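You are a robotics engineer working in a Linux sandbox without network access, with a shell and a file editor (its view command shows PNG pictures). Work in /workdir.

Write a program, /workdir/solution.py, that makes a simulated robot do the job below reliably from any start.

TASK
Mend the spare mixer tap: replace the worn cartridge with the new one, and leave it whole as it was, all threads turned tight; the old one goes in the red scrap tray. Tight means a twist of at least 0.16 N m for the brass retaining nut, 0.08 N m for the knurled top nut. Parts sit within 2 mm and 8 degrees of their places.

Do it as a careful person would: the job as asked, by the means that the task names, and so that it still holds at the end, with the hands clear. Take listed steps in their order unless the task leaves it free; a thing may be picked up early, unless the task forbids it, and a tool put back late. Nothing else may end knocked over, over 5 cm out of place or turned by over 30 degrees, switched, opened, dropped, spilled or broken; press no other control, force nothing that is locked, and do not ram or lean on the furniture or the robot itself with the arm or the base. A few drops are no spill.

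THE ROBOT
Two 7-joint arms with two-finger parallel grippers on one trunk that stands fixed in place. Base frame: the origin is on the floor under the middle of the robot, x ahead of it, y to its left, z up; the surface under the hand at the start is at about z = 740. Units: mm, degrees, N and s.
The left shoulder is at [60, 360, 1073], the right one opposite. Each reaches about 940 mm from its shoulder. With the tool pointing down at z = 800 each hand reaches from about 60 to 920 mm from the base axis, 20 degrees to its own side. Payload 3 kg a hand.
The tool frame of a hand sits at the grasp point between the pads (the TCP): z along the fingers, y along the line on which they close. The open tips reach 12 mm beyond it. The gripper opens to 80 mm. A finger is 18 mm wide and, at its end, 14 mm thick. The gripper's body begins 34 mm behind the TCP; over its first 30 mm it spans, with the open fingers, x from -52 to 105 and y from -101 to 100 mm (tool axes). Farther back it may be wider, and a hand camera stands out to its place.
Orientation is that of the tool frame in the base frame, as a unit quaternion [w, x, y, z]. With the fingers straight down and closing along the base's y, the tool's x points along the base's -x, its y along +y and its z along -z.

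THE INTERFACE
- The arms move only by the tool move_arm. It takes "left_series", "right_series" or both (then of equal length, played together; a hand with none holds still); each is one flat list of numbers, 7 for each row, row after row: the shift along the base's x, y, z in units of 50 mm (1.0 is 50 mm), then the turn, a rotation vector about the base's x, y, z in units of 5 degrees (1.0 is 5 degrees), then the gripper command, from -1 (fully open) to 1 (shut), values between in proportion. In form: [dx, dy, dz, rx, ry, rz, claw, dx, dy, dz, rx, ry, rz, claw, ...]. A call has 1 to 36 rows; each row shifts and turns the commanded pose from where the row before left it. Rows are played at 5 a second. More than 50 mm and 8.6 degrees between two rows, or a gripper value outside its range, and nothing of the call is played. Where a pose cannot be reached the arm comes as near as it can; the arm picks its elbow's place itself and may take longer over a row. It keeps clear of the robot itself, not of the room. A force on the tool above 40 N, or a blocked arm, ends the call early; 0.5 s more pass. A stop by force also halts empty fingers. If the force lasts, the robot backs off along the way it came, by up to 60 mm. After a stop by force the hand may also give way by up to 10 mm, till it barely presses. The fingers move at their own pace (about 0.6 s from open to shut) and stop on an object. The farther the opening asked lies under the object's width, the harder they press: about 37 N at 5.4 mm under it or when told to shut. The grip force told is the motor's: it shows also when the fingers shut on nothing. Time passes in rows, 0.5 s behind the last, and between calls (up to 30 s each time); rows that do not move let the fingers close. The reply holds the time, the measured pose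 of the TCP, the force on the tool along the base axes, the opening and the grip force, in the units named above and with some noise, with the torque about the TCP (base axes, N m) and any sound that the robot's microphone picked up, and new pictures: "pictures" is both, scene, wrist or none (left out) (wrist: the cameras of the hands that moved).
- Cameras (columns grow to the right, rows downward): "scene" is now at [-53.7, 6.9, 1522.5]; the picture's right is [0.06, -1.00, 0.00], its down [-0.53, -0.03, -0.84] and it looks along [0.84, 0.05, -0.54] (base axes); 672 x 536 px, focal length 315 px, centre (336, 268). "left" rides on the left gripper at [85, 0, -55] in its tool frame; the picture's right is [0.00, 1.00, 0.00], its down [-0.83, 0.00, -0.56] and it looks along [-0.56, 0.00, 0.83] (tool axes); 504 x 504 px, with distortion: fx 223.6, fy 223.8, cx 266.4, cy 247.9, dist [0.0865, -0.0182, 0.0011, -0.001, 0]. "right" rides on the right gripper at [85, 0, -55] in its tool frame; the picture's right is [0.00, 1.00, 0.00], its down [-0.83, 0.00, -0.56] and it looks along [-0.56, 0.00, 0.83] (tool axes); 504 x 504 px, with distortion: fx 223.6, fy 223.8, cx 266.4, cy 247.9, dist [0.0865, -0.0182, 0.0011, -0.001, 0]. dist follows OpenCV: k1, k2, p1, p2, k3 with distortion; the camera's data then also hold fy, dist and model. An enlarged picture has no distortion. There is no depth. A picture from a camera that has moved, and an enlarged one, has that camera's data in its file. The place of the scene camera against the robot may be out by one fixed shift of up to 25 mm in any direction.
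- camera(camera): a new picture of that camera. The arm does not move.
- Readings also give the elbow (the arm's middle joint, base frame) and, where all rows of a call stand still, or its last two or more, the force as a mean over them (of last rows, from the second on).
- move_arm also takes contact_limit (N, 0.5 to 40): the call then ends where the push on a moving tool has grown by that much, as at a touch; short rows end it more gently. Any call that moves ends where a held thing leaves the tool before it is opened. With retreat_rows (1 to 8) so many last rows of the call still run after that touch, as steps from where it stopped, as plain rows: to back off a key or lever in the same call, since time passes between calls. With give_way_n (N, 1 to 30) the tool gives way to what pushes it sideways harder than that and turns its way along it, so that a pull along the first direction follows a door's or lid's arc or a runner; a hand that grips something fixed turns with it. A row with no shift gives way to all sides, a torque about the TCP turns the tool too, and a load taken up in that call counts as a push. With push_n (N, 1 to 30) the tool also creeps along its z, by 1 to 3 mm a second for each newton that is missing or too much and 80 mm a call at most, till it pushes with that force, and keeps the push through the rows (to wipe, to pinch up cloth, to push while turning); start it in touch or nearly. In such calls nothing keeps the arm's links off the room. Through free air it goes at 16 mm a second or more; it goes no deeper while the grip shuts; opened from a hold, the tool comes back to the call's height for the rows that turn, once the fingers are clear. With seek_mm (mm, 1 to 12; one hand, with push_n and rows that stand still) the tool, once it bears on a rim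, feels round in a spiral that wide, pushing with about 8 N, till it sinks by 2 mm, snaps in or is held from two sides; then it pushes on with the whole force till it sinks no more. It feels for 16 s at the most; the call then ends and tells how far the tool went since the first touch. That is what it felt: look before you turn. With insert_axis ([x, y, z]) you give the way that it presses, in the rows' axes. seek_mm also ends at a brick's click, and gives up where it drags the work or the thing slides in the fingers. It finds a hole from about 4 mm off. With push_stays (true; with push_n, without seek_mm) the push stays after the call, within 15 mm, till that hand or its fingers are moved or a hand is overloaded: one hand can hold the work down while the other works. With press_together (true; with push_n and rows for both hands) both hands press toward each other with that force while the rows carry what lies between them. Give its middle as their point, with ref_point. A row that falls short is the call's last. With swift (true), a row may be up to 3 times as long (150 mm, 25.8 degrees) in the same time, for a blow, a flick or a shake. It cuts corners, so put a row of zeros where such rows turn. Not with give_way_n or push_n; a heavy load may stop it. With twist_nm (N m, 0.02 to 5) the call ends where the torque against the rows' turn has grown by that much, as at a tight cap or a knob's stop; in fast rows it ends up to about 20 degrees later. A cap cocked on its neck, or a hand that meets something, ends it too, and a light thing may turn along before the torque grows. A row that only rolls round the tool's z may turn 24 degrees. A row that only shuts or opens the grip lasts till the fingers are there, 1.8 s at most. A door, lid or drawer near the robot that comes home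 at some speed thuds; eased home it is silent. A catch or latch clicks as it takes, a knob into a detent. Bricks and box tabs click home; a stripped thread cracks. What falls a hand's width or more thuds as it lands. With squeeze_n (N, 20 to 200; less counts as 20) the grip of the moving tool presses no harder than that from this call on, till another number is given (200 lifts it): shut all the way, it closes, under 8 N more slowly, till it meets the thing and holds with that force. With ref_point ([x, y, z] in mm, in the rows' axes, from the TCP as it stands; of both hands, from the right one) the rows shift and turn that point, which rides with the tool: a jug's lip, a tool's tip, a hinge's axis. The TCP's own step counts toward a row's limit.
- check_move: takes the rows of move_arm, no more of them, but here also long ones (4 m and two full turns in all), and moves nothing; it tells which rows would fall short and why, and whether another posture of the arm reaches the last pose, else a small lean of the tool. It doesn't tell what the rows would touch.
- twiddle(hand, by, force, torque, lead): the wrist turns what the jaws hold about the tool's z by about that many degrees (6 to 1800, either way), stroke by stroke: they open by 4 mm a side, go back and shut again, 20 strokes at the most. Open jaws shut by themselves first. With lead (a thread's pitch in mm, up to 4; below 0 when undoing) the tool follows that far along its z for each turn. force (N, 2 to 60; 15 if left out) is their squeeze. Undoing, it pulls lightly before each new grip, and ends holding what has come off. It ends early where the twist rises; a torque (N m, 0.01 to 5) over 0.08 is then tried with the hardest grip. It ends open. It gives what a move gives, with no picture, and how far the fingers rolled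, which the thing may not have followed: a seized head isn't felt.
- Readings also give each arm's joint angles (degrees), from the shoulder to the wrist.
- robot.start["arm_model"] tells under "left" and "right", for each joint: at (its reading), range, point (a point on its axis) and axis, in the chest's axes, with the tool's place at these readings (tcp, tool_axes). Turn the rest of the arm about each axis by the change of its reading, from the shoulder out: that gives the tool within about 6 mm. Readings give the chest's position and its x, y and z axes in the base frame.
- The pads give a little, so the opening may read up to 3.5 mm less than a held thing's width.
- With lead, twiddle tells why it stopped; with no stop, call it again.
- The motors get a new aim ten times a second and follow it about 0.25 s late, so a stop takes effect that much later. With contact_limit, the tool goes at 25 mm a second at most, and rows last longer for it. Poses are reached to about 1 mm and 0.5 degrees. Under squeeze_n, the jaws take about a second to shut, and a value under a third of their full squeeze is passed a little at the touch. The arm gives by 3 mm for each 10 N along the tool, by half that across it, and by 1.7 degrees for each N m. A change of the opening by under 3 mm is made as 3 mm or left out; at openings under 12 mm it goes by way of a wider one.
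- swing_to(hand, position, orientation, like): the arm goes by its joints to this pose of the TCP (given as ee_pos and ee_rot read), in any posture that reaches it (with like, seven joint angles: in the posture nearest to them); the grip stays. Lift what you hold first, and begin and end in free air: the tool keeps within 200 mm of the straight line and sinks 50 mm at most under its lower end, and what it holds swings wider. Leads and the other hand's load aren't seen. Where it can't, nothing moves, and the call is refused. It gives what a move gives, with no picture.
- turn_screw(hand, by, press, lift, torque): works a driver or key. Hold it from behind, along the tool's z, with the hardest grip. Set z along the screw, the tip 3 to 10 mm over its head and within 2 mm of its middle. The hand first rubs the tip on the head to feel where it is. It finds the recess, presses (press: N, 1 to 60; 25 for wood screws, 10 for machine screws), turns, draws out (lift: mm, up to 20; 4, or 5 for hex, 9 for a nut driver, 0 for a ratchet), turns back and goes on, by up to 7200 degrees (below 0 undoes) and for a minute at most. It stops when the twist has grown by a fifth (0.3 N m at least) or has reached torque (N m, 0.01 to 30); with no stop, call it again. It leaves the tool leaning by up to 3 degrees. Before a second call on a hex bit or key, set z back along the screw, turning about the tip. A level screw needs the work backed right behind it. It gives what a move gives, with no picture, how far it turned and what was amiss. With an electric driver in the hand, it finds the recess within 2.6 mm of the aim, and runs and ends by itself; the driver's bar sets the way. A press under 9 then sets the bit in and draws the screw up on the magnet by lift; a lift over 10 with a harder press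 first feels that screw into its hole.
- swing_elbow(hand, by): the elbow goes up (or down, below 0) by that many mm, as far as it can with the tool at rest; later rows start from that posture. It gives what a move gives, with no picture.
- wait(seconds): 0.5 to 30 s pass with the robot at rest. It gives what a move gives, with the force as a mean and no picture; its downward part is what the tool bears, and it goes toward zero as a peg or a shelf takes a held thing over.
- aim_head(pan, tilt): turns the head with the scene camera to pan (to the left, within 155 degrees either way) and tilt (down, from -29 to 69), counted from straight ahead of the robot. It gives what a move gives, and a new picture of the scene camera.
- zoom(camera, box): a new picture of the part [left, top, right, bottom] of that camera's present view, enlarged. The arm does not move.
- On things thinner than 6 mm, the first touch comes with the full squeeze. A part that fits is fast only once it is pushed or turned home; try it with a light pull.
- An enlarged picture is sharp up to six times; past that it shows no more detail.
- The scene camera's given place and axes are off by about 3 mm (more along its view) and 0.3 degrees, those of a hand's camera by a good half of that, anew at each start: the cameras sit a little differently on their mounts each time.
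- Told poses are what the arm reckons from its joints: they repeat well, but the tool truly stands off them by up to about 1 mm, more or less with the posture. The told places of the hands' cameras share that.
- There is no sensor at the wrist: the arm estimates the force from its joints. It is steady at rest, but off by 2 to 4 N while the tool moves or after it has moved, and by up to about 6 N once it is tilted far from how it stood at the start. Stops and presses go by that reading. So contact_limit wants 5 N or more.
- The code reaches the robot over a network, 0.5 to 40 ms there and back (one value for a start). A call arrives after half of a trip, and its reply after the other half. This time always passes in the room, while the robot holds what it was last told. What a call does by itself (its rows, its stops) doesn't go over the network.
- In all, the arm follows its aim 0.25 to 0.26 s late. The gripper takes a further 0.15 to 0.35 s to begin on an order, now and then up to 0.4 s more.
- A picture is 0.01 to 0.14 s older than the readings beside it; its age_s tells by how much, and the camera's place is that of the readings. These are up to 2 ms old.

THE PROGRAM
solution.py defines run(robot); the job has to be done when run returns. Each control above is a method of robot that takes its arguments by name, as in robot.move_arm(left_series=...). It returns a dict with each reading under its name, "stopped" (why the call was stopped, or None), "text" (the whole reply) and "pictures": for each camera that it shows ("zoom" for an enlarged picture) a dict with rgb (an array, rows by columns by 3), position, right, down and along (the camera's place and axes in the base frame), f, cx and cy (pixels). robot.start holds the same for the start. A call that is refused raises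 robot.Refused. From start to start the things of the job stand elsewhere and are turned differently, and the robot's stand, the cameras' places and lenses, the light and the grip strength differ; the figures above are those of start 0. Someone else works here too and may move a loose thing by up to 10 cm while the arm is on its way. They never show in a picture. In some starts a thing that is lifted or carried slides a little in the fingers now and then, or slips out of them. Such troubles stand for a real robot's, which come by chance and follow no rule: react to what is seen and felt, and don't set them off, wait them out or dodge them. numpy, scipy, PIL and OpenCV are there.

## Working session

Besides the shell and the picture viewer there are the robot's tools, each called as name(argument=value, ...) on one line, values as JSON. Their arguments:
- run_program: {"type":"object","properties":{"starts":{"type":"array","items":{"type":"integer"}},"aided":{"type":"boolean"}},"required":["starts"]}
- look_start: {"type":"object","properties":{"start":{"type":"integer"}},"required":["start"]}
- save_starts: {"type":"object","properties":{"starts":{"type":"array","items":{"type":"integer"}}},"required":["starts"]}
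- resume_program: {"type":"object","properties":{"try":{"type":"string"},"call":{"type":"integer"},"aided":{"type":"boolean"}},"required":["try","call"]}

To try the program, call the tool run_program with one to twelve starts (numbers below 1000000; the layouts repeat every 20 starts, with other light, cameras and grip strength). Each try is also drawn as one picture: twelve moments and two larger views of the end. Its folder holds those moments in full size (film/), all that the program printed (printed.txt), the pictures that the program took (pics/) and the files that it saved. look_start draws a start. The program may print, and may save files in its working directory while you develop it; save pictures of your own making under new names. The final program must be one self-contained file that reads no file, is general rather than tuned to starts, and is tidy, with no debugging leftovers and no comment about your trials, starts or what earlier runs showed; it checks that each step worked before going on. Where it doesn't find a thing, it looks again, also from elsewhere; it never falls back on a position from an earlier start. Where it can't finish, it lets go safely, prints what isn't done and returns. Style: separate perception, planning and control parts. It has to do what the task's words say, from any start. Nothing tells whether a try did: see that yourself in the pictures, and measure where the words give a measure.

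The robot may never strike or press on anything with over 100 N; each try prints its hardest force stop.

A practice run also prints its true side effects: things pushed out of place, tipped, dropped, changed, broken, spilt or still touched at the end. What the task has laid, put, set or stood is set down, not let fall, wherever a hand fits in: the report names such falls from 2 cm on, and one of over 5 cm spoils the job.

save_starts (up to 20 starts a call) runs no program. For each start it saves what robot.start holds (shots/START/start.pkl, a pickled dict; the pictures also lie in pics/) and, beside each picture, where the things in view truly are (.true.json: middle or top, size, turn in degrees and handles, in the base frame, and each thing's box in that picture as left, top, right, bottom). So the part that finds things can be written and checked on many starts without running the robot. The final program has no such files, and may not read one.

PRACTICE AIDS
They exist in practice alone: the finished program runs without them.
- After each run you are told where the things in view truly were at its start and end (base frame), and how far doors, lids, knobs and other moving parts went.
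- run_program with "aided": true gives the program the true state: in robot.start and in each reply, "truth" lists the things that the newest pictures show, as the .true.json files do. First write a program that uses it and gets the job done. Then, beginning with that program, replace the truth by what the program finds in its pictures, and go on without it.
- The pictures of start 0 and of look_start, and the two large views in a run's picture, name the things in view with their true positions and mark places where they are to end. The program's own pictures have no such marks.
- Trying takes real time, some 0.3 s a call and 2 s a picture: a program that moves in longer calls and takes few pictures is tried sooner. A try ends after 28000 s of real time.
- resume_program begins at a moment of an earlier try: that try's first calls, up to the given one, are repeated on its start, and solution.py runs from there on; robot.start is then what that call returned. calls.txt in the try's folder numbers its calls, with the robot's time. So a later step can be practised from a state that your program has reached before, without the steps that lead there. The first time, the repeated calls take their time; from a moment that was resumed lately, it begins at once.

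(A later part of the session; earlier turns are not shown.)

```bash
cd /workdir && cat build.sh lg.sh dev/wrap.py dev/mock.py dev/ed.py dev/tape.py dev/setup1.py dev/u4.py dev/stats.py; ls runs | tail -30
```

```text
#!/bin/bash
# build.sh [final | dev [extra.py] ]
cd /workdir
if [ "$1" = final ]; then cat src/*.py > solution.py; else cat src/*.py dev/wrap.py $2 > solution.py; fi
python3 -m py_compile solution.py && python3 -c "import solution" && wc -l solution.py
#!/bin/bash
# lg.sh run from to : compact log between call numbers
awk -v a=${2:-0} -v b=${3:-9999} '/^  [0-9]+ /{n=$1} /^Traceback/{exit} n>=a&&n<=b' /workdir/runs/$1/log.txt | grep -v ' wait ' | sed -E "s/stopped in row ([0-9]+) \([a-z]+ hand\): the force on the tool changed.{0,60}/STOPF \1/; s/stopped in row ([0-9]+) \([a-z]+ hand\): the torque grew.{0,70}/STOPT \1/; s/contact_limit/cl/; s/[{}']//g; s/ +/ /g; s/ move / /; s/\([0-9]+ guesses 0\.[0-9]s\)//; s/\[ /[/g" | cut -c1-${W:-230}

# ---- development wrapper
import pickle, time, traceback, os
np.set_printoptions(precision=2, suppress=True, linewidth=200)
_LOG=None; _REPLAY=None; _HOOK=None
def L(*a):
    print(*a,file=_LOG); _LOG.flush()
def PS(p): return 'None' if p is None else f'{p.p} yaw {p.yaw:.1f} tilt {min(p.tilt,180-p.tilt):.1f}'
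class _Robot:
    def __init__(s,r):
        s.r=r; s.Refused=r.Refused; s.n=0; s.tape=[]; s.old=[]; s.start=r.start
        if _REPLAY:
            d,n=_REPLAY; T=pickle.load(open(f'/workdir/runs/{d}/tape.pkl','rb')); s.start=T[0]; s.old=T[1:n+1]
        s.tape.append(s.start)
    def __getattr__(s,name):
        def f(**k):
            if s.old:
                nm,kk,r=s.old.pop(0); assert nm==name,(s.n,nm,name)
                if name=='zoom':
                    z=dict(r['pictures']['zoom']); z['rgb']=cv2.imdecode(z['rgb'],1); r=dict(r,pictures={'zoom':z})
            else: r=getattr(s.r,name)(**k)
            s.n+=1
            if name=='zoom':
                z=dict(r['pictures']['zoom']); z['rgb']=cv2.imencode('.png',np.asarray(z['rgb'],np.uint8))[1]; s.tape.append((name,k,dict(r,pictures={'zoom':z})))
                View.count=s.n; View.truth=r.get('truth')
                return r
            s.tape.append((name,k,r))
            if name in('check_move','camera'): L(s.n,name,r['text'][:200]); return r
            sides=[x for x in('left','right') if x+'_series' in k or k.get('hand')==x] or s.sides; s.sides=sides
            for h in sides:
                q=Pose(r[h+'_ee_pos'],Rotation.from_quat(np.roll(r[h+'_ee_rot'],-1)).as_matrix())
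                extra=[l[:110] for l in r['text'].split('\n') if not l.startswith(('left_','right_','clock','chest','head pan','left joints','right joints','stops so'))]
                L(f'  {s.n} {name[:4]} {h[0]} n{len(k.get(h+"_series",[]))//7}',{a:b for a,b in k.items() if 'series' not in a and a!='seconds'} or '','t',r['clock'],PS(q),'q7',r[h+'_joint angles'][-1],'F',r[h+'_ft_force'],'Tz',r[h+'_torque'][2],'w',r[h+'_width'],'g',r[h+'_grip_force'],extra or '')
            return r
        return f
_vi=View.__init__
def _init(s,*a):
    _vi(s,*a); s.n=View.count
View.__init__=_init
_k=[0]
def _draw(view,shape,pose,text):
    im=view.rgb.copy(); p,t=view.outline(shape,pose)
    if len(p):
        P=pose(p); uv=view.project(P); d,w=view.nearest_edges(uv,view.normals(P,t@pose.R.T),2)
        for (u,v),ww in zip(uv,w): cv2.circle(im,(int(round(u)),int(round(v))),1,(0,255,0) if ww>.3 else (255,0,0),-1)
    cv2.putText(im,text,(4,498),0,.5,(0,255,255),1); _k[0]+=1
    cv2.imwrite(f'o{view.n:03d}_{_k[0]:03d}.jpg',im[...,::-1])
_search=search
def search(views,shape,guesses,*a,**k):
    import sys
    t=time.process_time(); f=_search(views,shape,guesses,*a,**k); who=sys._getframe(1).f_code.co_name+'<'+sys._getframe(2).f_code.co_name
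    L(f'    #{views[0].n} {who} score {f.score:.2f}',PS(f.pose),f'({len(guesses)} guesses {time.process_time()-t:.1f}s)')
    _draw(views[0],shape,f.pose,f'{who} {f.score:.2f}'); return f
def _trace(cls,name):
    fn=getattr(cls,name)
    def g(s,*a,**k):
        tag=name+' '+' '.join(getattr(x,'name',getattr(x,'side',getattr(x,'__name__',''))) for x in a)
        if name not in('check_load','find_tap','inspect','measure','fetch','park'): L('>',tag)
        if _HOOK: _HOOK(s,name,a)
        try: r=fn(s,*a,**k)
        except Trouble as e: 
            if not hasattr(e,'told'): e.told=1; L('!',tag,e)
            raise
        if name=='check_load': L('   = held',a[0].load.name,a[0].load_pose.p,rotvec(turn(Y,180)@a[0].load_pose.R))
        if name=='inspect' and a[0] in s.bench.fitted: L('   = seat',a[0].name,PS(s.bench.fitted[a[0]]),'rise',r and round(r.p[2]-s.levels.get(a[0].seat,r.p[2]),2))
        return r
    g.__name__=name; setattr(cls,name,g)
for _n,_f in list(vars(Job).items()):
    if callable(_f) and _n not in('__init__','travel','run','other','attempt'): _trace(Job,_n)
_run=run
def run(robot):
    global _LOG
    _LOG=open('log.txt','w'); r=_Robot(robot)
    try: _run(r)
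    except Exception: e=traceback.format_exc(); L(e); print(e[-300:])
    finally: pickle.dump(r.tape,open('tape.pkl','wb'))
"""crude offline stand-in for the robot: python3 dev/mock.py [slip: part nth-carry tilt dx dy heading]"""
import sys,os,glob,pickle,copy
os.makedirs('/workdir/tmp/mock',exist_ok=True); os.chdir('/workdir/tmp/mock'); os.system('rm -f *.jpg')
for f in sorted(glob.glob('/workdir/src/*.py'))+['/workdir/dev/wrap.py']: exec(compile(open(f).read(),f,'exec'))
class Mock:
    class Refused(Exception): pass
    def __init__(s,tap=(734,178,734.5,6.7),slip=None):
        s.start=pickle.load(open('/workdir/shots/1/start.pkl','rb')); s.slip=slip; s.carries=0; s.t=0
        s.tap=upright(tap[:3],tap[3]); s.tray=s.tap@upright([0,-295,0],90); s.hand={}; s.w={}; s.held={}; s.q7={}; s.mount={}
        for h in('left','right'):
            s.hand[h]=Pose(s.start[h+'_ee_pos'],Rotation.from_quat(np.roll(s.start[h+'_ee_rot'],-1)).as_matrix()); s.w[h]=80; s.held[h]=None; s.q7[h]=s.start[h+'_joint angles'][-1]
            l=s.start['pictures'][h]; s.mount[h]=s.hand[h].inverse()@Pose(l['position'],np.array([l[a] for a in('right','down','along')]).T)
        s.P={p:s.tap@Pose(p.seat*Z) for p in(WORN,BRASS_NUT,DOME,LEVER,TOP_NUT)}; s.P[NEW]=s.tap@upright([0,265,5],4); s.ang={BRASS_NUT:0,TOP_NUT:0}
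    def reply(s,stopped=None,**k):
        r=dict(stopped=stopped,text=stopped or '',clock=round(s.t,1),**k)
        for h,p in s.hand.items():
            r.update({h+'_ee_pos':list(p.p),h+'_ee_rot':list(np.roll(Rotation.from_matrix(p.R).as_quat(),1)),h+'_width':round(s.w[h],1),h+'_joint angles':[0]*6+[round(s.q7[h],1)],h+'_ft_force':0,h+'_torque':[0,0,0],h+'_grip_force':0})
        return r
    def wait(s,seconds): s.t+=1; return s.reply()
    def twiddle(s,hand,by,**k):
        d=min(by,s.ang[TOP_NUT]); s.ang[TOP_NUT]-=d; s.held[hand]=None; s.w[hand]=36; s.P[TOP_NUT]=s.P[TOP_NUT].at_height(s.floor(TOP_NUT,s.P[TOP_NUT]))
        return s.reply('twist asked' if d<by else None,**{'fingers rolled':d})
    def ontap(s,q): return level_distance(q.p,s.tap.p)<3
    def floor(s,p,q):
        if s.ontap(q): return s.tap.p[2]+p.seat+s.ang.get(p,0)/360*p.pitch
        return s.tap.p[2]+(4 if level_distance(q.p,s.tray.p)<60 else 23.5 if (abs(s.tap.inverse()(q.p))[:2]<PLATE).all() else 0)
    def drop(s,p,q): s.P[p]=q.shifted((s.floor(p,q)-q(p.shape.points)[:,2].min())*Z)
    def move_arm(s,contact_limit=None,twist_nm=None,squeeze_n=None,**k):
        (key,rows),=k.items(); h=key.split('_')[0]; rows=np.reshape(rows,(-1,7)); assert 1<=len(rows)<=36; s.t+=.6
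        sh=np.array([60,360 if h=='left' else -360,1073])
        for r in rows:
            a=s.hand[h]; d,w=r[:3]*50,r[3:6]*5; assert norm(d)<=50.01 and (norm(w)<8.61 or norm(np.cross(w,a.R[:,2]))<.3 and norm(w)<24.01 and norm(d)<1),(d,w)
            b=moved(a,np.r_[d,w]); s.t+=.2; az=lambda p:np.degrees(np.arctan2(*(p.p-sh)[1::-1]))
            q7=s.q7[h]-.93*w@a.R[:,2]-(az(b)-az(a))
            if norm(b(WRIST)-sh)>810 or (b.tilt>170 and not -209<q7<125): r=s.reply(); r['text']=f'out of reach {q7:.0f}'; return r
            if b.tilt>178 and abs(b.yaw)<12 and abs(q7)<100 and norm(w)<8.6: q7=b.yaw-az(b)
            if s.held[h]:
                p,rel=s.held[h]; q=b@rel; low=q(p.shape.points)[:,2].min()-s.floor(p,q)
                if p.pitch and s.ontap(q) and (low<1.5 or s.ang[p]<360*p.turns):
                    n=min(360*p.turns,s.ang[p]+w[2])
                    if n<0 and p.period: assert twist_nm; return s.reply('torque asked')
                    if low>3 and n<360*p.turns: assert contact_limit; return s.reply('force asked')
                    s.ang[p]=max(n,0)
                    if abs(w[2])>1: q=q.at_height(s.floor(p,q)); s.held[h]=p,b.inverse()@q; low=0
                if low<-.6 and d[2]<0: return s.reply('force asked' if contact_limit else 'overload')
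                s.P[p]=q
                if s.slip and p.name.startswith(s.slip[0]) and norm(d[:2])>10 and 100<level_distance(b.p,s.tap.p)<135 and s.carries>=0:
                    s.carries+=1
                    if s.carries>=s.slip[1]:
                        s.carries=-1; s.held[h]=None; s.w[h]=0; s.drop(p,Pose(s.tap([*s.slip[3:5],0]),turn(Z,s.slip[5])@turn(Y,s.slip[2]))); return s.reply('the held thing left the tool')
            s.hand[h]=b; s.q7[h]=q7; want=(1-r[6])*40
            assert b(hand_points(s.w[h]))[:,2].min()>s.tap.p[2]-1,'hand in table'
            if s.held[h] and want>s.w[h]+1:
                p,_=s.held[h]; s.held[h]=None; q=s.P[p]
                if not any(x and x[0] is p for x in s.held.values()):
                    L('   ~ released',p.name,PS(q)); s.drop(p,upright(q.p,q.yaw) if q.tilt<40 else q)
            if not s.held[h]:
                was=s.w[h]; s.w[h]=want
                for p,q in sorted(s.P.items(),key=lambda x:x[0].width):
                    if norm(q(p.waist*Z)-b(6*Z))<9 and want<p.width<was: s.held[h]=p,b.inverse()@q; s.w[h]=p.width
        return s.reply()
    def zoom(s,camera,box):
        l=s.start['pictures'][camera]; cam=s.hand[camera]@s.mount[camera]; k=504/(box[2]-box[0])
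        c=cv2.undistortPoints(np.array([[[(box[0]+box[2])/2,(box[1]+box[3])/2]]]),np.array([[l['f'],0,l['cx']],[0,l['f'],l['cy']],[0,0,1]]),np.array(l['dist'],float))[0,0]
        im=np.full((504,504,3),190,np.uint8); pic=dict(rgb=im,f=l['f']*k,cx=252-c[0]*l['f']*k,cy=252-c[1]*l['f']*k); v=View(pic,cam,Shape())
        for sh,q,col in((TRAY_SHAPE,s.tray,(200,30,30)),(NEW.shape,s.P[NEW],(60,90,230))):
            if cam.inverse()(q(sh.points))[:,2].min()>10: cv2.fillConvexPoly(im,cv2.convexHull(v.project(q(sh.points)).astype(np.int32)),col)
        world=Shape().join(tap_shape({},True),s.tap).join(gripper_shape(s.w[camera]),s.hand[camera])
        for p,q in s.P.items(): world.join(p.shape,q)
        for sh,q in((world,Pose()),(TRAY_SHAPE,s.tray),(pads_shape(s.w[camera]),s.hand[camera])):
            P,T=v.outline(sh,q,10**6); e=1.6 if sh is TRAY_SHAPE else 1 if sh is world else .3
            for a,b in zip(v.project(q(P-T*e)),v.project(q(P+T*e))): cv2.line(im,tuple((a*16).astype(int)),tuple((b*16).astype(int)),(0,0,0),1,cv2.LINE_AA,4)
        return dict(pictures=dict(zoom=pic))
def _tensor(s):
    if s._tensor is None:
        g=cv2.GaussianBlur(s.rgb.max(2).clip(0,190).astype(np.float32),(0,0),1.2); xx,yy,xy=(cv2.Sobel(g,5,*o) for o in((2,0),(0,2),(1,1)))
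        m=np.hypot(xx-yy,2*xy)+1e-6; s._tensor=np.dstack([(190-g)/35,(xx-yy)/m,2*xy/m]).astype(np.float32)
    return s._tensor
View.count=0; View.tensor=property(_tensor); turned_to_marks=lambda v,p:p
if __name__=='__main__':
    a=sys.argv[1:]; m=Mock(slip=(a[0],*map(float,a[1:])) if a else None,**({'tap':eval(os.environ['TAP'])} if 'TAP' in os.environ else {})); run(m)
    print(m.t,m.ang.values()); [print(p.name,PS(m.tap.inverse()@q)) for p,q in m.P.items()]
def edit(path,*pairs):
    path='/workdir/'+path; s=open(path).read()
    for a,b in zip(pairs[::2],pairs[1::2]):
        if isinstance(a,tuple):
            assert s.count(a[0])==1,(s.count(a[0]),a[0]); i=s.index(a[0]); j=s.index(a[1],i) if a[1] else len(s); s=s[:i]+b+s[j:]
        else:
            assert s.count(a)==1,(s.count(a),a); s=s.replace(a,b)
    open(path,'w').write(s)
"""views of a recorded run, with the calibrated mounts"""
from tune import *
import pickle
class FakeArm(Arm):
    def __init__(s,side,reply): s.side=side; s.reply=reply; s.load=None
def views(run):
    T=pickle.load(open(f'/workdir/runs/{run}/tape.pkl','rb')); last=T[0]; V={}; mount={}
    for h in('left','right'):
        l=T[0]['pictures'][h]; mount[h]=FakeArm(h,T[0]).pose.inverse()@Pose(l['position'],np.array([l[a] for a in('right','down','along')]).T)
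    for n,(name,k,r) in enumerate(T[1:],1):
        if name!='zoom':
            if 'clock' in r: last=r
            continue
        h=k['camera']; a=FakeArm(h,last); z=dict(r['pictures']['zoom']); z['rgb']=cv2.imdecode(z['rgb'],1)
        v=View(z,a.pose@mount[h],Shape()); v.hand=a.pose; v.w=a.width; v.side=h; v.truth={t['name']:t for t in r.get('truth') or []}; v.n=n; V[n]=v
    for h in mount:
        vs=[v for v in V.values() if v.side==h]
        f=search(vs[:2],pads_shape(vs[0].w),[vs[0].hand],[7*X,7*Y,7*Z],SHIFTS,.8); m=f.pose.inverse()@vs[0].camera
        for v in vs: v.camera=v.hand@m; v.blocker=Shape().join(gripper_shape(v.w),v.hand)
    return V
def _setup(robot):
    T0=pickle.load(open('/workdir/shots/1/start.pkl','rb')); now=robot.start; robot.start=T0; robot.tape[0]=T0; job=Job(robot); l,r=job.arms; b=job.bench
    for a in job.arms: a.reply=now; a.aim=a.pose
    l.opening=l.width; r.opening=r.width
    b.tap=upright([734.2,178.2,734.7],6.7); b.tray=upright([751,-114,734.5],-80.7); b.holder=upright([702.6,431.9,739.7],2.8); b.fitted.clear()
    b.loose.update({NEW:b.holder,WORN:upright([751,-114,738.5],7),TOP_NUT:upright([547.6,66.4,734.5],6.6),LEVER:upright([537.1,139.7,734.7],6.6),DOME:upright([523.9,259,734.6],6.7),BRASS_NUT:upright([555,-8.8,735],7.2)})
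    job.levels={86.5:821.2,123:857.7,128.5:862.7,147:881.3,161:895.2}
    return job
from tape import *
import time
A=views('028_start1'); V=views('029_start1'); tap=upright([734.2,178.2,734.7],6.7)
old={TOP_NUT:upright([547.6,66.4,734.5],6.6),LEVER:upright([537.1,139.7,734.7],6.6),DOME:upright([523.9,259,734.6],6.7),BRASS_NUT:upright([555,-8.8,735],7.2),NEW:upright([702.6,431.9,739.7],2.8)}
C=[]
for a,b in((12,39),(13,40),(15,42),(16,43)):
    v=V[b]; known=[q(p.shape.points) for p,q in old.items()]+[v.hand(list(itertools.product(*bx))) for bx in finger_boxes(80)]
    c=changes(A[a],v,734.7,known); C+=c; print([(round(float(w),2),p[:2].round().tolist()) for w,p in c])
ims=[]
for part,name,ns in((BRASS_NUT,'brass retaining nut',(48,51)),(TOP_NUT,'knurled top nut',(54,57)),(LEVER,'tap lever',(60,63)),(DOME,'dome cover',(66,69)),(NEW,'new cartridge',(72,75))):
    vs=[V[n] for n in ns]; T=vs[0].truth[name]; place=max((c for c in C if level_distance(c[1],T['centre'])<45),key=lambda c:c[0])[1]
    for v in vs: v.erase(tap_shape({},True),tap); v.blocker.join(tap_shape({},True),tap)
    t=time.time(); f=fit_stray(vs,part,place+(20*Z if part is NEW else 0),[734.7,734.7+23.5]); print(name,round(f.score,2),f.pose(part.middle),round(f.pose.tilt),T['centre'],T['tilt'],place,round(time.time()-t,1))
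    g=search(vs,part.shape,[f.pose@Pose(part.height*Z,turn(X,180))],[3*X,3*Y,3*Z],ANYHOW); print('   flipped',round(g.score,2),round(g.evidence),round(f.evidence))
    ims.append(draw(vs[0],[(part.shape,f.pose)]))
W=views('026_start5'); vs=[W[125],W[128]]; f=fit_stray(vs,WORN,np.array([610,-40,773.]),[748]); print(f.score,f.pose(WORN.middle),f.pose.tilt); ims.append(draw(vs[0],[(WORN.shape,f.pose)]))
mont(ims,'/workdir/tmp/m.png',3,504)
import sys,glob,re,collections,numpy as np
S=collections.defaultdict(list)
for f in sorted(sum((glob.glob(f'/workdir/runs/{a}_start*/log.txt') for a in sys.argv[1:]),[])):
    step='survey'; last=None; pend={}
    for l in open(f):
        m=re.match(r'> (remove|scrap|install) (.*)',l)
        if m: step=m[1][:3]+' '+m[2].strip()[:5]
        m=re.match(r'\s+#(\d+) (\S+) score (\S+)',l)
        if m:
            k=(step,m[2].replace('<<genexpr>','<fitted'))
            if last==(k,m[1]): S[k][-1]=max(S[k][-1],float(m[3]))
            else: S[k].append(float(m[3]))
            last=(k,m[1])
        m=re.search(r'= seat.*yaw (\S+) tilt (\S+) rise (\S+)',l)
        if m and step.startswith('ins') and m[3]!='None': S[(step,'~rise')].append(float(m[3])); S[(step,'~yaw')].append(float(m[1]))
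R=collections.defaultdict(list)
for (a,b),v in S.items(): R[a].append(f"{b.split('<')[-1][:7] if b.startswith('fit_') else b.split('<')[0][-9:]} {min(v):.2f}/{np.median(v):.2f}/{max(v):.2f}")
for a,v in R.items(): print(a,'|',' | '.join(v))
015_start2
015_start3
015_start4
015_start8
016_start0
016_start1
017_start1
018_start1
019_start1
020_start1
021_start1
022_start1
023_start1
024_start1
025_start1
026_start0
026_start1
026_start2
026_start3
026_start4
026_start5
026_start6
026_start7
026_start8
026_start9
027_start1
028_start1
029_start1
030_start1
mock
```

```bash
cd /workdir && ls start0/pics && cat runs/026_start1/printed.txt | tail -30 && ls runs/026_start1 | head -30 && nproc && free -g
```

```text
000_left.json
000_left.png
000_right.json
000_right.png
000_scene.json
000_scene.png
Setback: the lever does not go on
The tap is mended, and the worn cartridge is in the scrap tray.
calls.txt
film
film.png
log.txt
o003_001.jpg
o005_003.jpg
o008_002.jpg
o010_004.jpg
o011_005.jpg
o012_006.jpg
o016_007.jpg
o017_008.jpg
o017_009.jpg
o036_010.jpg
o042_011.jpg
o042_012.jpg
o043_013.jpg
o043_014.jpg
o043_015.jpg
o043_016.jpg
o043_017.jpg
o051_018.jpg
o057_019.jpg
o058_020.jpg
o058_021.jpg
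o066_022.jpg
o072_023.jpg
o073_024.jpg
o073_025.jpg
o090_026.jpg
2
               total        used        free      shared  buff/cache   available
Mem:               3           0           3           0           0           3
Swap:              0           0           0
```

View /workdir/start0/pics/000_scene.png

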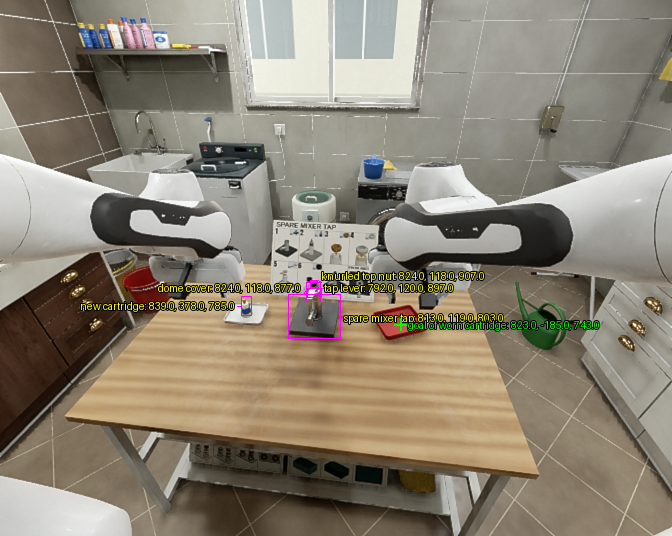

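```bash
cd /workdir && for s in 0 2 3 4 5 6 7 8 9; do echo "== $s"; cat runs/026_start$s/printed.txt | cut -c1-200 | uniq -c; done
```

```text
== 0
      1 Setback: the lever slipped out of the fingers
      1 Setback: the left arm was stopped: out of reach
      7 Setback: there is no room for a hand at the top nut
      1 Not done: install the top nut.
== 2
      4 Setback: the new cartridge does not go on
      1 Setback: the new cartridge slipped out of the fingers
      2 Setback: there is no room for a hand at the new cartridge
      1 Not done: install the new cartridge, install the brass nut, install the dome cover, install the lever, install the top nut.
== 3
      1 The tap is mended, and the worn cartridge is in the scrap tray.
== 4
      1 Setback: the lever slipped out of the fingers
      5 Setback: the new cartridge does not go on
      1 Setback: the lever slipped out of the fingers
      4 Setback: the lever does not go on
      1 Setback: the lever slipped out of the fingers
      1 Setback: the fingers met something on the way to the lever
      1 Not done: install the lever, install the top nut.
== 5
      1 Setback: the worn cartridge slipped out of the fingers
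      6 Setback: there is no room for a hand at the worn cartridge
      1 Not done: scrap the worn cartridge, install the new cartridge, install the brass nut, install the dome cover, install the lever, install the top nut.
== 6
      1 The tap is mended, and the worn cartridge is in the scrap tray.
== 7
      1 Setback: the left arm was stopped: stopped in row 12 (left hand): the force on the tool passed its limit at 47 N (the readings are from after the stop); the commanded pose is now the measured one
      1 The tap is mended, and the worn cartridge is in the scrap tray.
== 8
      1 Setback: the left arm was stopped: stopped in row 7 (left hand): the force on the tool passed its limit at 46 N (the readings are from after the stop); the commanded pose is now the measured one
      1 The tap is mended, and the worn cartridge is in the scrap tray.
== 9
      1 Setback: the new cartridge does not go on
      1 Setback: the left arm was stopped: stopped in row 10 (left hand): the force on the tool passed its limit at 48 N (the readings are from after the stop); the commanded pose is now the measured one
      1 Setback: the left arm was stopped: stopped in row 12 (left hand): the force on the tool passed its limit at 41 N (the readings are from after the stop); the commanded pose is now the measured one
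      1 Setback: the left arm was stopped: stopped in row 12 (left hand): the force on the tool passed its limit at 42 N (the readings are from after the stop); the commanded pose is now the measured one
      1 Setback: the new cartridge does not go on
      1 Setback: the left arm was stopped: stopped in row 12 (left hand): the force on the tool passed its limit at 46 N (the readings are from after the stop); the commanded pose is now the measured one
      1 Setback: the left arm was stopped: stopped in row 11 (left hand): the force on the tool passed its limit at 46 N (the readings are from after the stop); the commanded pose is now the measured one
      1 Not done: install the new cartridge, install the brass nut, install the dome cover, install the lever, install the top nut.
```

```bash
cd /workdir && W=210 ./lg.sh 026_start3 0 135 | head -220
```

```text
> survey 
 1 l n5 t 1.6 [660.4 250.1 1119.8] yaw -0.2 tilt 9.6 q7 11.9 F [-0.3, -1.4, 0.0] Tz 0.0 w 80.0 g 0.0 
 #3 calibrate<survey score 0.92 [657.2 250.26 1120.82] yaw -0.2 tilt 9.9 
 6 r n4 t 4.2 [660.3 -249.6 1120.4] yaw -0.1 tilt 9.9 q7 11.9 F [0.6, 0.1, -1.8] Tz 0.09 w 80.0 g 0.1 
 #8 calibrate<survey score 0.90 [658.24 -250.4 1116.61] yaw -0.2 tilt 9.9 
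 #5 sweep<<genexpr> score 0.69 [744.56 189.12 734.44] yaw -1.0 tilt 0.0 (44 guesses 1.3s)
 #10 sweep<<genexpr> score 0.19 [753.86 -475.34 745.96] yaw -0.9 tilt 0.0 (44 guesses 1.3s)
 #11 sweep<spot_spare score 0.70 [746.93 452.96 739.44] yaw 0.3 tilt 0.0 
 #12 sweep<spot_tray score 0.78 [750.61 -120.54 734.44] yaw -71.6 tilt 0.0 
> remove top nut
> take_off top nut
 13 r n7 t 10.6 [419.6 -420.1 1049.8] yaw 0.1 tilt 0.5 q7 -4.6 F [0.2, -0.5, -1.3] Tz -0.2 w 80.0 g 0.2 
 14 l n6 t 13.2 [744.2 189.5 938.7] yaw -1.0 tilt 0.3 q7 16.1 F [0.3, -0.1, -0.6] Tz -0.12 w 65.9 g 0.0 
 #16 measure_stand<find_tap score 0.75 [744.72 189.51 735.35] yaw -0.9 tilt 0.0 
 #17 measure_neck<find_tap score 0.78 [744.73 189.53 735.48] yaw -0.9 tilt 0.0 
 #17 fit_part<<genexpr> score 0.82 [745.09 189.52 896.15] yaw -0.8 tilt 0.0 
 = seat top nut [0.37 -0.01 160.67] yaw 0.1 tilt 0.0 rise 0.0
 18 l n2 t 16.6 [745.2 189.6 930.3] yaw -1.0 tilt 0.2 q7 16.1 F [-0.7, -1.5, -1.1] Tz 0.0 w 42.9 g 0.1 
 20 l n6 cl: 10 t 19.4 [745.3 189.2 910.5] yaw -0.6 tilt 0.3 q7 16.5 F [-0.3, -0.9, 0.4] Tz 0.06 w 42.9 g 0.0 
 21 l n1 squeeze_n: 200 t 21.0 [745.4 189.2 910.6] yaw -0.6 tilt 0.3 q7 16.5 F [-0.1, -0.9, 0.4] Tz 0.06 w 22.4 g 38.8 
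 22 l n4 twist_nm: 0.9 t 22.4 [744.8 190.1 910.7] yaw 89.8 tilt 0.3 q7 100.0 F [-5.0, 1.4, 0.1] Tz 0.11 w 22.4 g 39.0 
 23 l n16 squeeze_n: 200 t 27.7 [745.1 188.8 910.3] yaw 149.1 tilt 0.1 q7 -179.0 F [-1.7, -1.4, -0.6] Tz -0.03 w 22.0 g 38.8 
 24 l n14 twist_nm: 0.9 t 31.1 [744.7 189.2 911. ] yaw 89.6 tilt 0.0 q7 99.4 F [-4.7, -1.1, -0.6] Tz -0.07 w 22.0 g 38.7 
 25 l n16 squeeze_n: 200 t 36.0 [745.3 188.7 911.6] yaw 149.3 tilt 0.3 q7 -178.8 F [-2.2, -1.9, -0.7] Tz -0.06 w 22.2 g 38.8 
 26 l n14 twist_nm: 0.9 t 39.3 [744.8 188.7 912.1] yaw 89.8 tilt 0.4 q7 99.7 F [-3.6, -2.7, 0.6] Tz -0.09 w 22.2 g 38.9 
 27 l n16 squeeze_n: 200 t 44.0 [745.8 188.7 911.9] yaw 149.3 tilt 0.2 q7 -178.4 F [-0.1, -3.3, -0.2] Tz 0.01 w 22.4 g 38.9 
 28 l n14 twist_nm: 0.9 t 47.3 [744.7 188.4 912.5] yaw 89.7 tilt 0.2 q7 99.4 F [-3.7, -2.1, -0.6] Tz 0.17 w 22.4 g 39.2 
 29 l n16 squeeze_n: 200 t 52.9 [745.5 188.7 912.2] yaw 149.3 tilt 0.4 q7 -179.4 F [-0.2, -2.0, 0.0] Tz -0.03 w 22.0 g 39.6 
 30 l n14 twist_nm: 0.9 t 56.2 [744.6 188.6 912.9] yaw 89.5 tilt 0.3 q7 99.3 F [-4.5, -2.2, -0.5] Tz 0.07 w 22.0 g 39.6 
 31 l n13 squeeze_n: 200 t 60.3 [745. 189.6 913.4] yaw -150.6 tilt 0.2 q7 -123.4 F [-0.9, 1.8, 0.3] Tz 0.06 w 22.4 g 39.2 
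 32 l n9 twist_nm: 0.9 t 62.6 [744.6 188.8 913.7] yaw 44.9 tilt 0.3 q7 57.3 F [-3.9, 0.4, 0.0] Tz -0.17 w 22.4 g 38.9 
 33 l n12 cl: 10 t 65.5 [745.4 189.3 939.8] yaw 44.4 tilt 0.3 q7 57.0 F [0.2, -0.9, -1.0] Tz 0.04 w 22.4 g 38.9 
> set_down left 
 34 l n14 t 69.5 [547.3 311.5 777.7] yaw -0.6 tilt 0.3 q7 4.2 F [-0.7, -0.5, -0.3] Tz 0.02 w 22.4 g 39.1 
 #36 held_pose<check_load score 0.86 [548.96 311.52 762.63] yaw -0.8 tilt 0.4 
 = held top nut [-2.02 0. 15.16] [-0.11 -0.33 -0.22]
 37 l n5 cl: 10 t 72.1 [544.7 312.2 753.8] yaw -0.6 tilt 0.5 q7 4.8 F [0.1, -0.1, 0.4] Tz 0.1 w 22.4 g 38.8 
 38 l n13 cl: 7 t 74.1 [544.6 312.3 750.1] yaw -0.6 tilt 0.5 q7 4.8 F [0.2, -0.4, 1.6] Tz -0.01 w 22.4 g 39.0 [STOPF 7
 39 l n4 t 76.2 [547. 312.3 778. ] yaw -1.1 tilt 0.8 q7 4.3 F [-0.7, -1.6, -1.2] Tz -0.09 w 38.6 g 0.0 
> remove lever
> take_off lever
 40 l n10 t 79.9 [744.5 190.9 939. ] yaw -1.0 tilt 0.4 q7 13.3 F [-1.0, -0.7, 0.3] Tz 0.24 w 66.5 g 0.1 
 #42 measure_stand<find_tap score 0.69 [744.65 189.44 734.66] yaw -1.1 tilt 0.0 
 #43 measure_neck<find_tap score 0.63 [744.59 189.47 736.65] yaw -1.1 tilt 0.0 
 #43 fit_part<<genexpr> score 0.56 [744.21 189.55 883.64] yaw -1.0 tilt 0.0 
 #43 fit_part<<genexpr> score 0.56 [744.15 189.55 883.77] yaw -3.9 tilt 0.0 
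 #43 fit_part<<genexpr> score 0.75 [744.2 189.55 883.76] yaw -1.0 tilt 2.0 
 #43 fit_part<<genexpr> score 0.89 [745.17 189.52 882.9 ] yaw -0.5 tilt 5.0 
 = seat lever [0.32 0.04 146.45] yaw -0.3 tilt 4.4 rise 0.0
 44 l n2 t 83.8 [741.4 188.7 923.5] yaw -1.1 tilt 4.1 q7 14.5 F [-0.6, -1.4, 0.3] Tz 0.24 w 61.6 g 0.1 
 46 l n7 cl: 10 t 86.7 [743.9 190.1 896.9] yaw -1.1 tilt 4.6 q7 14.5 F [0.1, -1.6, -0.5] Tz 0.21 w 61.6 g 0.1 
 47 l n1 squeeze_n: 200 t 88.3 [743.9 190. 896.8] yaw -1.5 tilt 4.6 q7 14.2 F [0.2, -1.5, 0.2] Tz 0.21 w 41.2 g 39.0 
 48 l n19 cl: 21 t 92.6 [743.7 190.4 940.8] yaw -1.5 tilt 4.7 q7 14.0 F [0.7, -1.0, -2.4] Tz 0.03 w 41.2 g 39.5 
> set_down left 
 49 l n14 t 96.6 [543.3 89.8 778.7] yaw -1.1 tilt 0.5 q7 32.1 F [-0.9, -1.7, -1.4] Tz 0.05 w 41.2 g 38.8 
 #51 held_pose<check_load score 0.84 [543.69 89.78 765.13] yaw -0.5 tilt 0.3 
 = held lever [-0.38 0.02 13.78] [-0.01 0.21 0.69]
 52 l n6 cl: 10 t 99.4 [542.5 88.7 753.2] yaw -1.1 tilt 0.5 q7 32.6 F [-1.2, -0.8, -1.1] Tz 0.23 w 41.2 g 38.9 
 53 l n13 cl: 7 t 101.6 [542.8 88.5 749.7] yaw -1.1 tilt 0.5 q7 32.7 F [0.1, -0.4, -0.2] Tz 0.2 w 41.2 g 38.8 [STOPF 8
 54 l n4 t 103.1 [542.3 88.8 778.3] yaw -1.7 tilt 0.6 q7 31.9 F [-1.1, 0.2, -0.9] Tz 0.24 w 57.4 g 0.1 
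> remove dome cover
> take_off dome cover
 55 l n10 t 106.8 [744.3 189. 941.4] yaw -0.9 tilt 0.0 q7 13.9 F [1.1, -0.5, 0.0] Tz 0.02 w 66.3 g 0.0 
 #57 measure_stand<find_tap score 0.81 [744.45 189.51 735.44] yaw -1.1 tilt 0.0 
 #58 measure_neck<find_tap score 0.84 [744.88 189.49 734.98] yaw -1.1 tilt 0.0 
 #58 fit_part<<genexpr> score 0.89 [745.01 189.42 863.26] yaw -1.0 tilt 0.0 
 = seat dome cover [0.12 -0.07 128.28] yaw 0.2 tilt 0.0 rise 0.0
 59 l n2 t 109.3 [744.3 189.7 901.2] yaw -1.4 tilt 0.2 q7 13.4 F [-0.6, -0.8, -0.5] Tz 0.04 w 66.3 g 0.0 
 61 l n7 cl: 10 t 112.2 [744.4 189.6 876.9] yaw -1.4 tilt 0.2 q7 13.5 F [-0.4, -1.1, 0.7] Tz 0.13 w 66.3 g 0.0 
 62 l n1 squeeze_n: 200 t 114.6 [744.4 189.6 877. ] yaw -1.1 tilt 0.1 q7 13.7 F [-4.6, -0.4, 3.4] Tz 0.11 w 48.1 g 38.7 
 63 l n23 cl: 21 t 119.7 [744.6 190. 939.2] yaw -1.1 tilt 0.0 q7 13.6 F [-0.2, -0.8, -0.9] Tz 0.02 w 47.9 g 38.2 [heard: pop]
> set_down left 
 64 l n16 t 124.1 [547.9 389. 776.2] yaw -1.1 tilt 0.0 q7 -6.7 F [-0.4, -0.4, -1.1] Tz -0.07 w 47.9 g 38.4 
 #66 held_pose<check_load score 0.90 [548.31 389.07 762.9 ] yaw -1.0 tilt 0.2 
 = held dome cover [-0.61 -0.01 13.4 ] [0. 0.15 0.16]
 67 l n6 cl: 10 t 127.0 [547.9 388. 750.5] yaw -1.1 tilt 0.1 q7 -6.7 F [-0.9, -0.2, -0.6] Tz 0.05 w 47.9 g 38.5 
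 68 l n13 cl: 7 t 128.8 [548.1 387.9 749.3] yaw -1.1 tilt 0.1 q7 -6.7 F [-0.8, -0.7, -0.1] Tz -0.05 w 47.9 g 38.3 [STOPF 6
 69 l n3 t 130.1 [548.2 389.1 776.7] yaw -1.1 tilt 0.1 q7 -6.6 F [-0.5, -2.1, -0.7] Tz -0.22 w 63.8 g 0.2 
> remove brass nut
> take_off brass nut
 70 l n11 t 132.8 [745.1 190. 939. ] yaw -1.0 tilt 0.3 q7 13.9 F [-0.4, -0.7, 0.4] Tz 0.11 w 66.9 g 0.0 
 #72 measure_stand<find_tap score 0.80 [744.83 189.68 735.66] yaw -1.2 tilt 0.0 
 #73 measure_neck<find_tap score 0.85 [744.92 189.65 735.63] yaw -1.2 tilt 0.0 
 #73 fit_part<<genexpr> score 0.92 [744.75 189.62 858.81] yaw -0.9 tilt 0.0 
 = seat brass nut [-0.17 -0.03 123.18] yaw 0.3 tilt 0.0 rise 0.0
 74 l n2 t 135.7 [744.8 189.6 895.6] yaw -1.1 tilt 0.2 q7 13.9 F [0.0, -1.0, -1.7] Tz 0.02 w 58.0 g 0.1 
 76 l n5 cl: 10 t 138.3 [744.9 189.9 878. ] yaw -1.0 tilt 0.1 q7 14.0 F [0.7, 0.0, 0.8] Tz 0.07 w 58.0 g 0.1 
 77 l n1 squeeze_n: 200 t 139.9 [744.8 189.4 878. ] yaw -1.1 tilt 0.0 q7 14.0 F [0.8, -0.1, 0.3] Tz 0.12 w 37.4 g 38.7 
 78 l n4 twist_nm: 0.9 t 141.2 [744.6 189.7 878.4] yaw 89.1 tilt 0.0 q7 96.6 F [-0.9, -0.8, 1.5] Tz 0.13 w 37.4 g 38.8 
 79 l n16 squeeze_n: 200 t 146.5 [744.3 189.3 878.3] yaw 148.9 tilt 0.2 q7 -179.2 F [-5.1, 0.1, 0.0] Tz 0.11 w 37.4 g 39.1 
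 80 l n14 twist_nm: 0.9 t 149.8 [744.7 190.2 879.5] yaw 89.4 tilt 0.3 q7 96.7 F [-1.1, 1.2, 0.2] Tz 0.15 w 37.4 g 39.1 
 81 l n16 squeeze_n: 200 t 155.2 [744.3 189.4 879.4] yaw 149.0 tilt 0.2 q7 -179.3 F [-0.2, -1.1, -0.5] Tz 0.1 w 37.4 g 39.1 
 82 l n14 twist_nm: 0.9 t 158.6 [744.7 189.7 880.7] yaw 89.4 tilt 0.3 q7 96.5 F [-1.2, -0.6, 1.0] Tz 0.03 w 37.4 g 39.3 
 83 l n13 squeeze_n: 200 t 163.4 [744.7 189.2 880.7] yaw -151.0 tilt 0.2 q7 -124.2 F [0.6, -1.2, -0.6] Tz 0.09 w 37.4 g 39.4 
 84 l n11 twist_nm: 0.9 t 166.1 [744.6 189.5 881.7] yaw 89.2 tilt 0.3 q7 96.6 F [-0.1, -0.6, -0.6] Tz -0.02 w 37.4 g 38.4 
 85 l n13 squeeze_n: 200 t 170.8 [744.7 189.4 882.1] yaw -150.9 tilt 0.1 q7 -124.0 F [0.3, -1.3, -1.1] Tz 0.17 w 37.4 g 38.8 
 86 l n9 twist_nm: 0.9 t 173.1 [744.7 189.8 882.7] yaw 44.3 tilt 0.2 q7 55.1 F [-0.9, -0.4, -1.3] Tz 0.1 w 37.4 g 39.6 
 87 l n18 cl: 10 t 177.2 [744.4 189.6 939.4] yaw 44.2 tilt 0.2 q7 55.4 F [-0.2, -0.3, -0.9] Tz 0.02 w 37.4 g 39.1 
> set_down left 
 88 l n13 t 181.1 [546.6 238.8 782.1] yaw -1.0 tilt 0.3 q7 12.2 F [-1.6, -0.6, 0.0] Tz 0.11 w 37.4 g 39.2 
 #90 held_pose<check_load score 0.92 [546.71 238.8 762.6 ] yaw -0.5 tilt 0.2 
 = held brass nut [-0.13 -0. 19.7 ] [0. 0.03 0.55]
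 91 l n5 cl: 10 t 183.7 [545.6 238.7 757.3] yaw -1.0 tilt 0.2 q7 12.2 F [0.5, -0.5, 0.2] Tz 0.15 w 37.4 g 39.2 
 92 l n13 cl: 7 t 185.3 [545.6 238.5 756.1] yaw -1.0 tilt 0.2 q7 12.2 F [0.5, -0.7, 1.3] Tz 0.18 w 37.4 g 39.1 [STOPF 5
 93 l n3 t 186.8 [546.1 238.5 782.9] yaw -1.0 tilt 0.3 q7 12.3 F [1.4, -1.0, -2.1] Tz 0.01 w 53.4 g 0.0 
> scrap worn cartridge
> take_off worn cartridge
 94 l n9 t 189.3 [745. 189.5 940. ] yaw -1.0 tilt 0.4 q7 12.7 F [-0.2, -0.5, -0.9] Tz -0.07 w 66.3 g 0.0 
 #96 measure_stand<find_tap score 0.76 [744.84 189.59 735.59] yaw -1.2 tilt 0.0 
 #97 measure_neck<find_tap score 0.84 [744.88 189.55 735.68] yaw -1.2 tilt 0.0 
 #97 fit_part<<genexpr> score 0.86 [744.83 189.64 821.98] yaw -1.0 tilt 0.0 
 = seat worn cartridge [-0.06 0.08 86.3 ] yaw 0.2 tilt 0.0 rise 0.0
 98 l n2 t 191.9 [744.1 189.5 924.4] yaw -1.0 tilt 0.1 q7 12.7 F [-0.2, -0.1, -0.1] Tz 0.13 w 44.5 g 0.0 
 100 l n12 cl: 10 t 195.8 [744.7 189.5 877.4] yaw -1.1 tilt 0.2 q7 12.7 F [-0.6, -1.3, 0.4] Tz 0.08 w 44.5 g 0.0 
 101 l n1 squeeze_n: 200 t 196.9 [744.7 189.6 877.2] yaw -1.1 tilt 0.2 q7 12.7 F [-0.5, -1.1, 0.4] Tz 0.07 w 24.9 g 39.2 
 102 l n23 cl: 21 t 202.1 [745.1 189.9 940. ] yaw -1.1 tilt 0.1 q7 12.7 F [-0.4, -0.7, -1.6] Tz -0.07 w 24.9 g 38.7 
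> set_down left 
 103 l n14 t 205.9 [541.3 -1.8 819.2] yaw -1.4 tilt 0.2 q7 38.1 F [-0.1, -0.4, -0.7] Tz 0.08 w 24.9 g 38.7 
 #105 held_pose<check_load score 0.74 [541.13 -1.53 763.36] yaw -1.5 tilt 0.1 
 = held worn cartridge [-0.48 -0.14 55.44] [-0.11 -0.38 -0.16]
 106 l n5 cl: 10 t 208.5 [540.8 -1.5 794. ] yaw -1.4 tilt 0.5 q7 38.3 F [0.3, -1.2, -0.1] Tz 0.24 w 24.9 g 39.2 
 107 l n13 cl: 7 t 210.7 [541.4 -1.8 791.1] yaw -1.4 tilt 0.5 q7 38.3 F [-0.1, -1.5, -0.5] Tz 0.26 w 24.9 g 38.7 [STOPF 8
 108 l n4 t 212.4 [540. -0.6 819.1] yaw -1.4 tilt 0.5 q7 38.1 F [-0.6, -1.8, -0.4] Tz -0.01 w 40.9 g 0.0 
> pick_up worn cartridge 
 109 l n12 t 215.8 [419. 419.6 1049.8] yaw -0.1 tilt 0.6 q7 -2.8 F [-0.7, -1.1, -1.1] Tz -0.19 w 40.9 g 0.1 
 110 r n11 t 218.9 [539.9 -1. 849.2] yaw -1.3 tilt 0.3 q7 44.1 F [0.4, -0.1, -1.4] Tz -0.16 w 65.9 g 0.1 
 #112 fit_part<measure score 0.73 [541.07 -1.9 735.37] yaw -1.5 tilt 0.0 
 113 r n2 t 221.7 [540.4 -1.8 837.9] yaw -1.3 tilt 0.3 q7 44.2 F [2.5, 0.0, -0.2] Tz -0.14 w 45.0 g 0.0 
 115 r n12 cl: 10 t 225.6 [540.6 -1.7 791. ] yaw -1.3 tilt 0.3 q7 45.3 F [1.9, -0.4, 0.9] Tz -0.04 w 45.0 g 0.1 
 116 r n1 squeeze_n: 200 t 227.2 [540.8 -1.7 791.1] yaw -1.3 tilt 0.3 q7 45.2 F [1.4, -0.6, 3.5] Tz -0.05 w 24.9 g 38.7 
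 117 r n13 cl: 15 t 230.3 [540.7 -2.4 812.7] yaw -1.3 tilt 0.3 q7 44.7 F [1.7, -1.2, -1.5] Tz -0.1 w 24.9 g 38.9 
> find_tray right
 118 r n9 t 232.7 [699.6 -120.2 938.5] yaw -0.1 tilt 0.2 q7 23.8 F [1.6, -1.8, -0.9] Tz 0.05 w 24.9 g 39.1 
 #121 sweep<spot_tray score 0.84 [749.72 -121.14 735.68] yaw -71.5 tilt 0.0 
> set_down right 
 122 r n6 t 235.7 [749.3 -120.5 823.2] yaw -1.1 tilt 0.5 q7 24.0 F [-0.7, -1.0, -1.3] Tz 0.13 w 24.9 g 38.8 
 #124 held_pose<check_load score 0.74 [750. -120.46 769. ] yaw -0.4 tilt 1.1 
 = held worn cartridge [-0.26 0.16 54.61] [0.12 -0.6 0.79]
 125 r n6 cl: 10 t 238.6 [749.6 -121.2 796.5] yaw -1.1 tilt 0.6 q7 23.7 F [0.3, -1.9, -0.5] Tz 0.01 w 24.9 g 38.9 
 126 r n13 cl: 7 t 240.7 [750.6 -120.9 795.3] yaw -1.1 tilt 0.6 q7 23.7 F [0.9, -2.1, 0.2] Tz -0.12 w 24.9 g 39.2 [STOPF 8
 127 r n4 t 242.2 [748.3 -121.2 823.3] yaw -1.1 tilt 0.6 q7 23.6 F [0.4, -0.7, -0.4] Tz -0.26 w 40.9 g 0.1 
> find_tray right
 128 r n5 t 244.3 [698.1 -122. 940.1] yaw -0.2 tilt 0.4 q7 23.4 F [1.9, -2.5, 0.5] Tz -0.15 w 65.7 g 0.0 
 #131 sweep<spot_tray score 0.86 [749.46 -120.58 735.68] yaw -71.5 tilt 0.0 
 #132 fit_part<measure score 0.82 [748.46 -120.68 740.49] yaw -0.9 tilt 0.0 
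> install new cartridge
> pick_up new cartridge 
 133 r n9 t 248.4 [420.6 -419. 1049.9] yaw 0.0 tilt 0.4 q7 -6.9 F [0.5, -0.5, -0.3] Tz -0.11 w 65.7 g 0.1 
 134 l n9 t 251.2 [745.8 453.6 853.6] yaw 0.1 tilt 0.3 q7 -14.5 F [0.1, -0.2, 0.3] Tz -0.02 w 65.7 g 0.1 
 #136 fit_part<measure score 0.81 [747.11 452.6 741.1 ] yaw 0.6 tilt 0.0 
```

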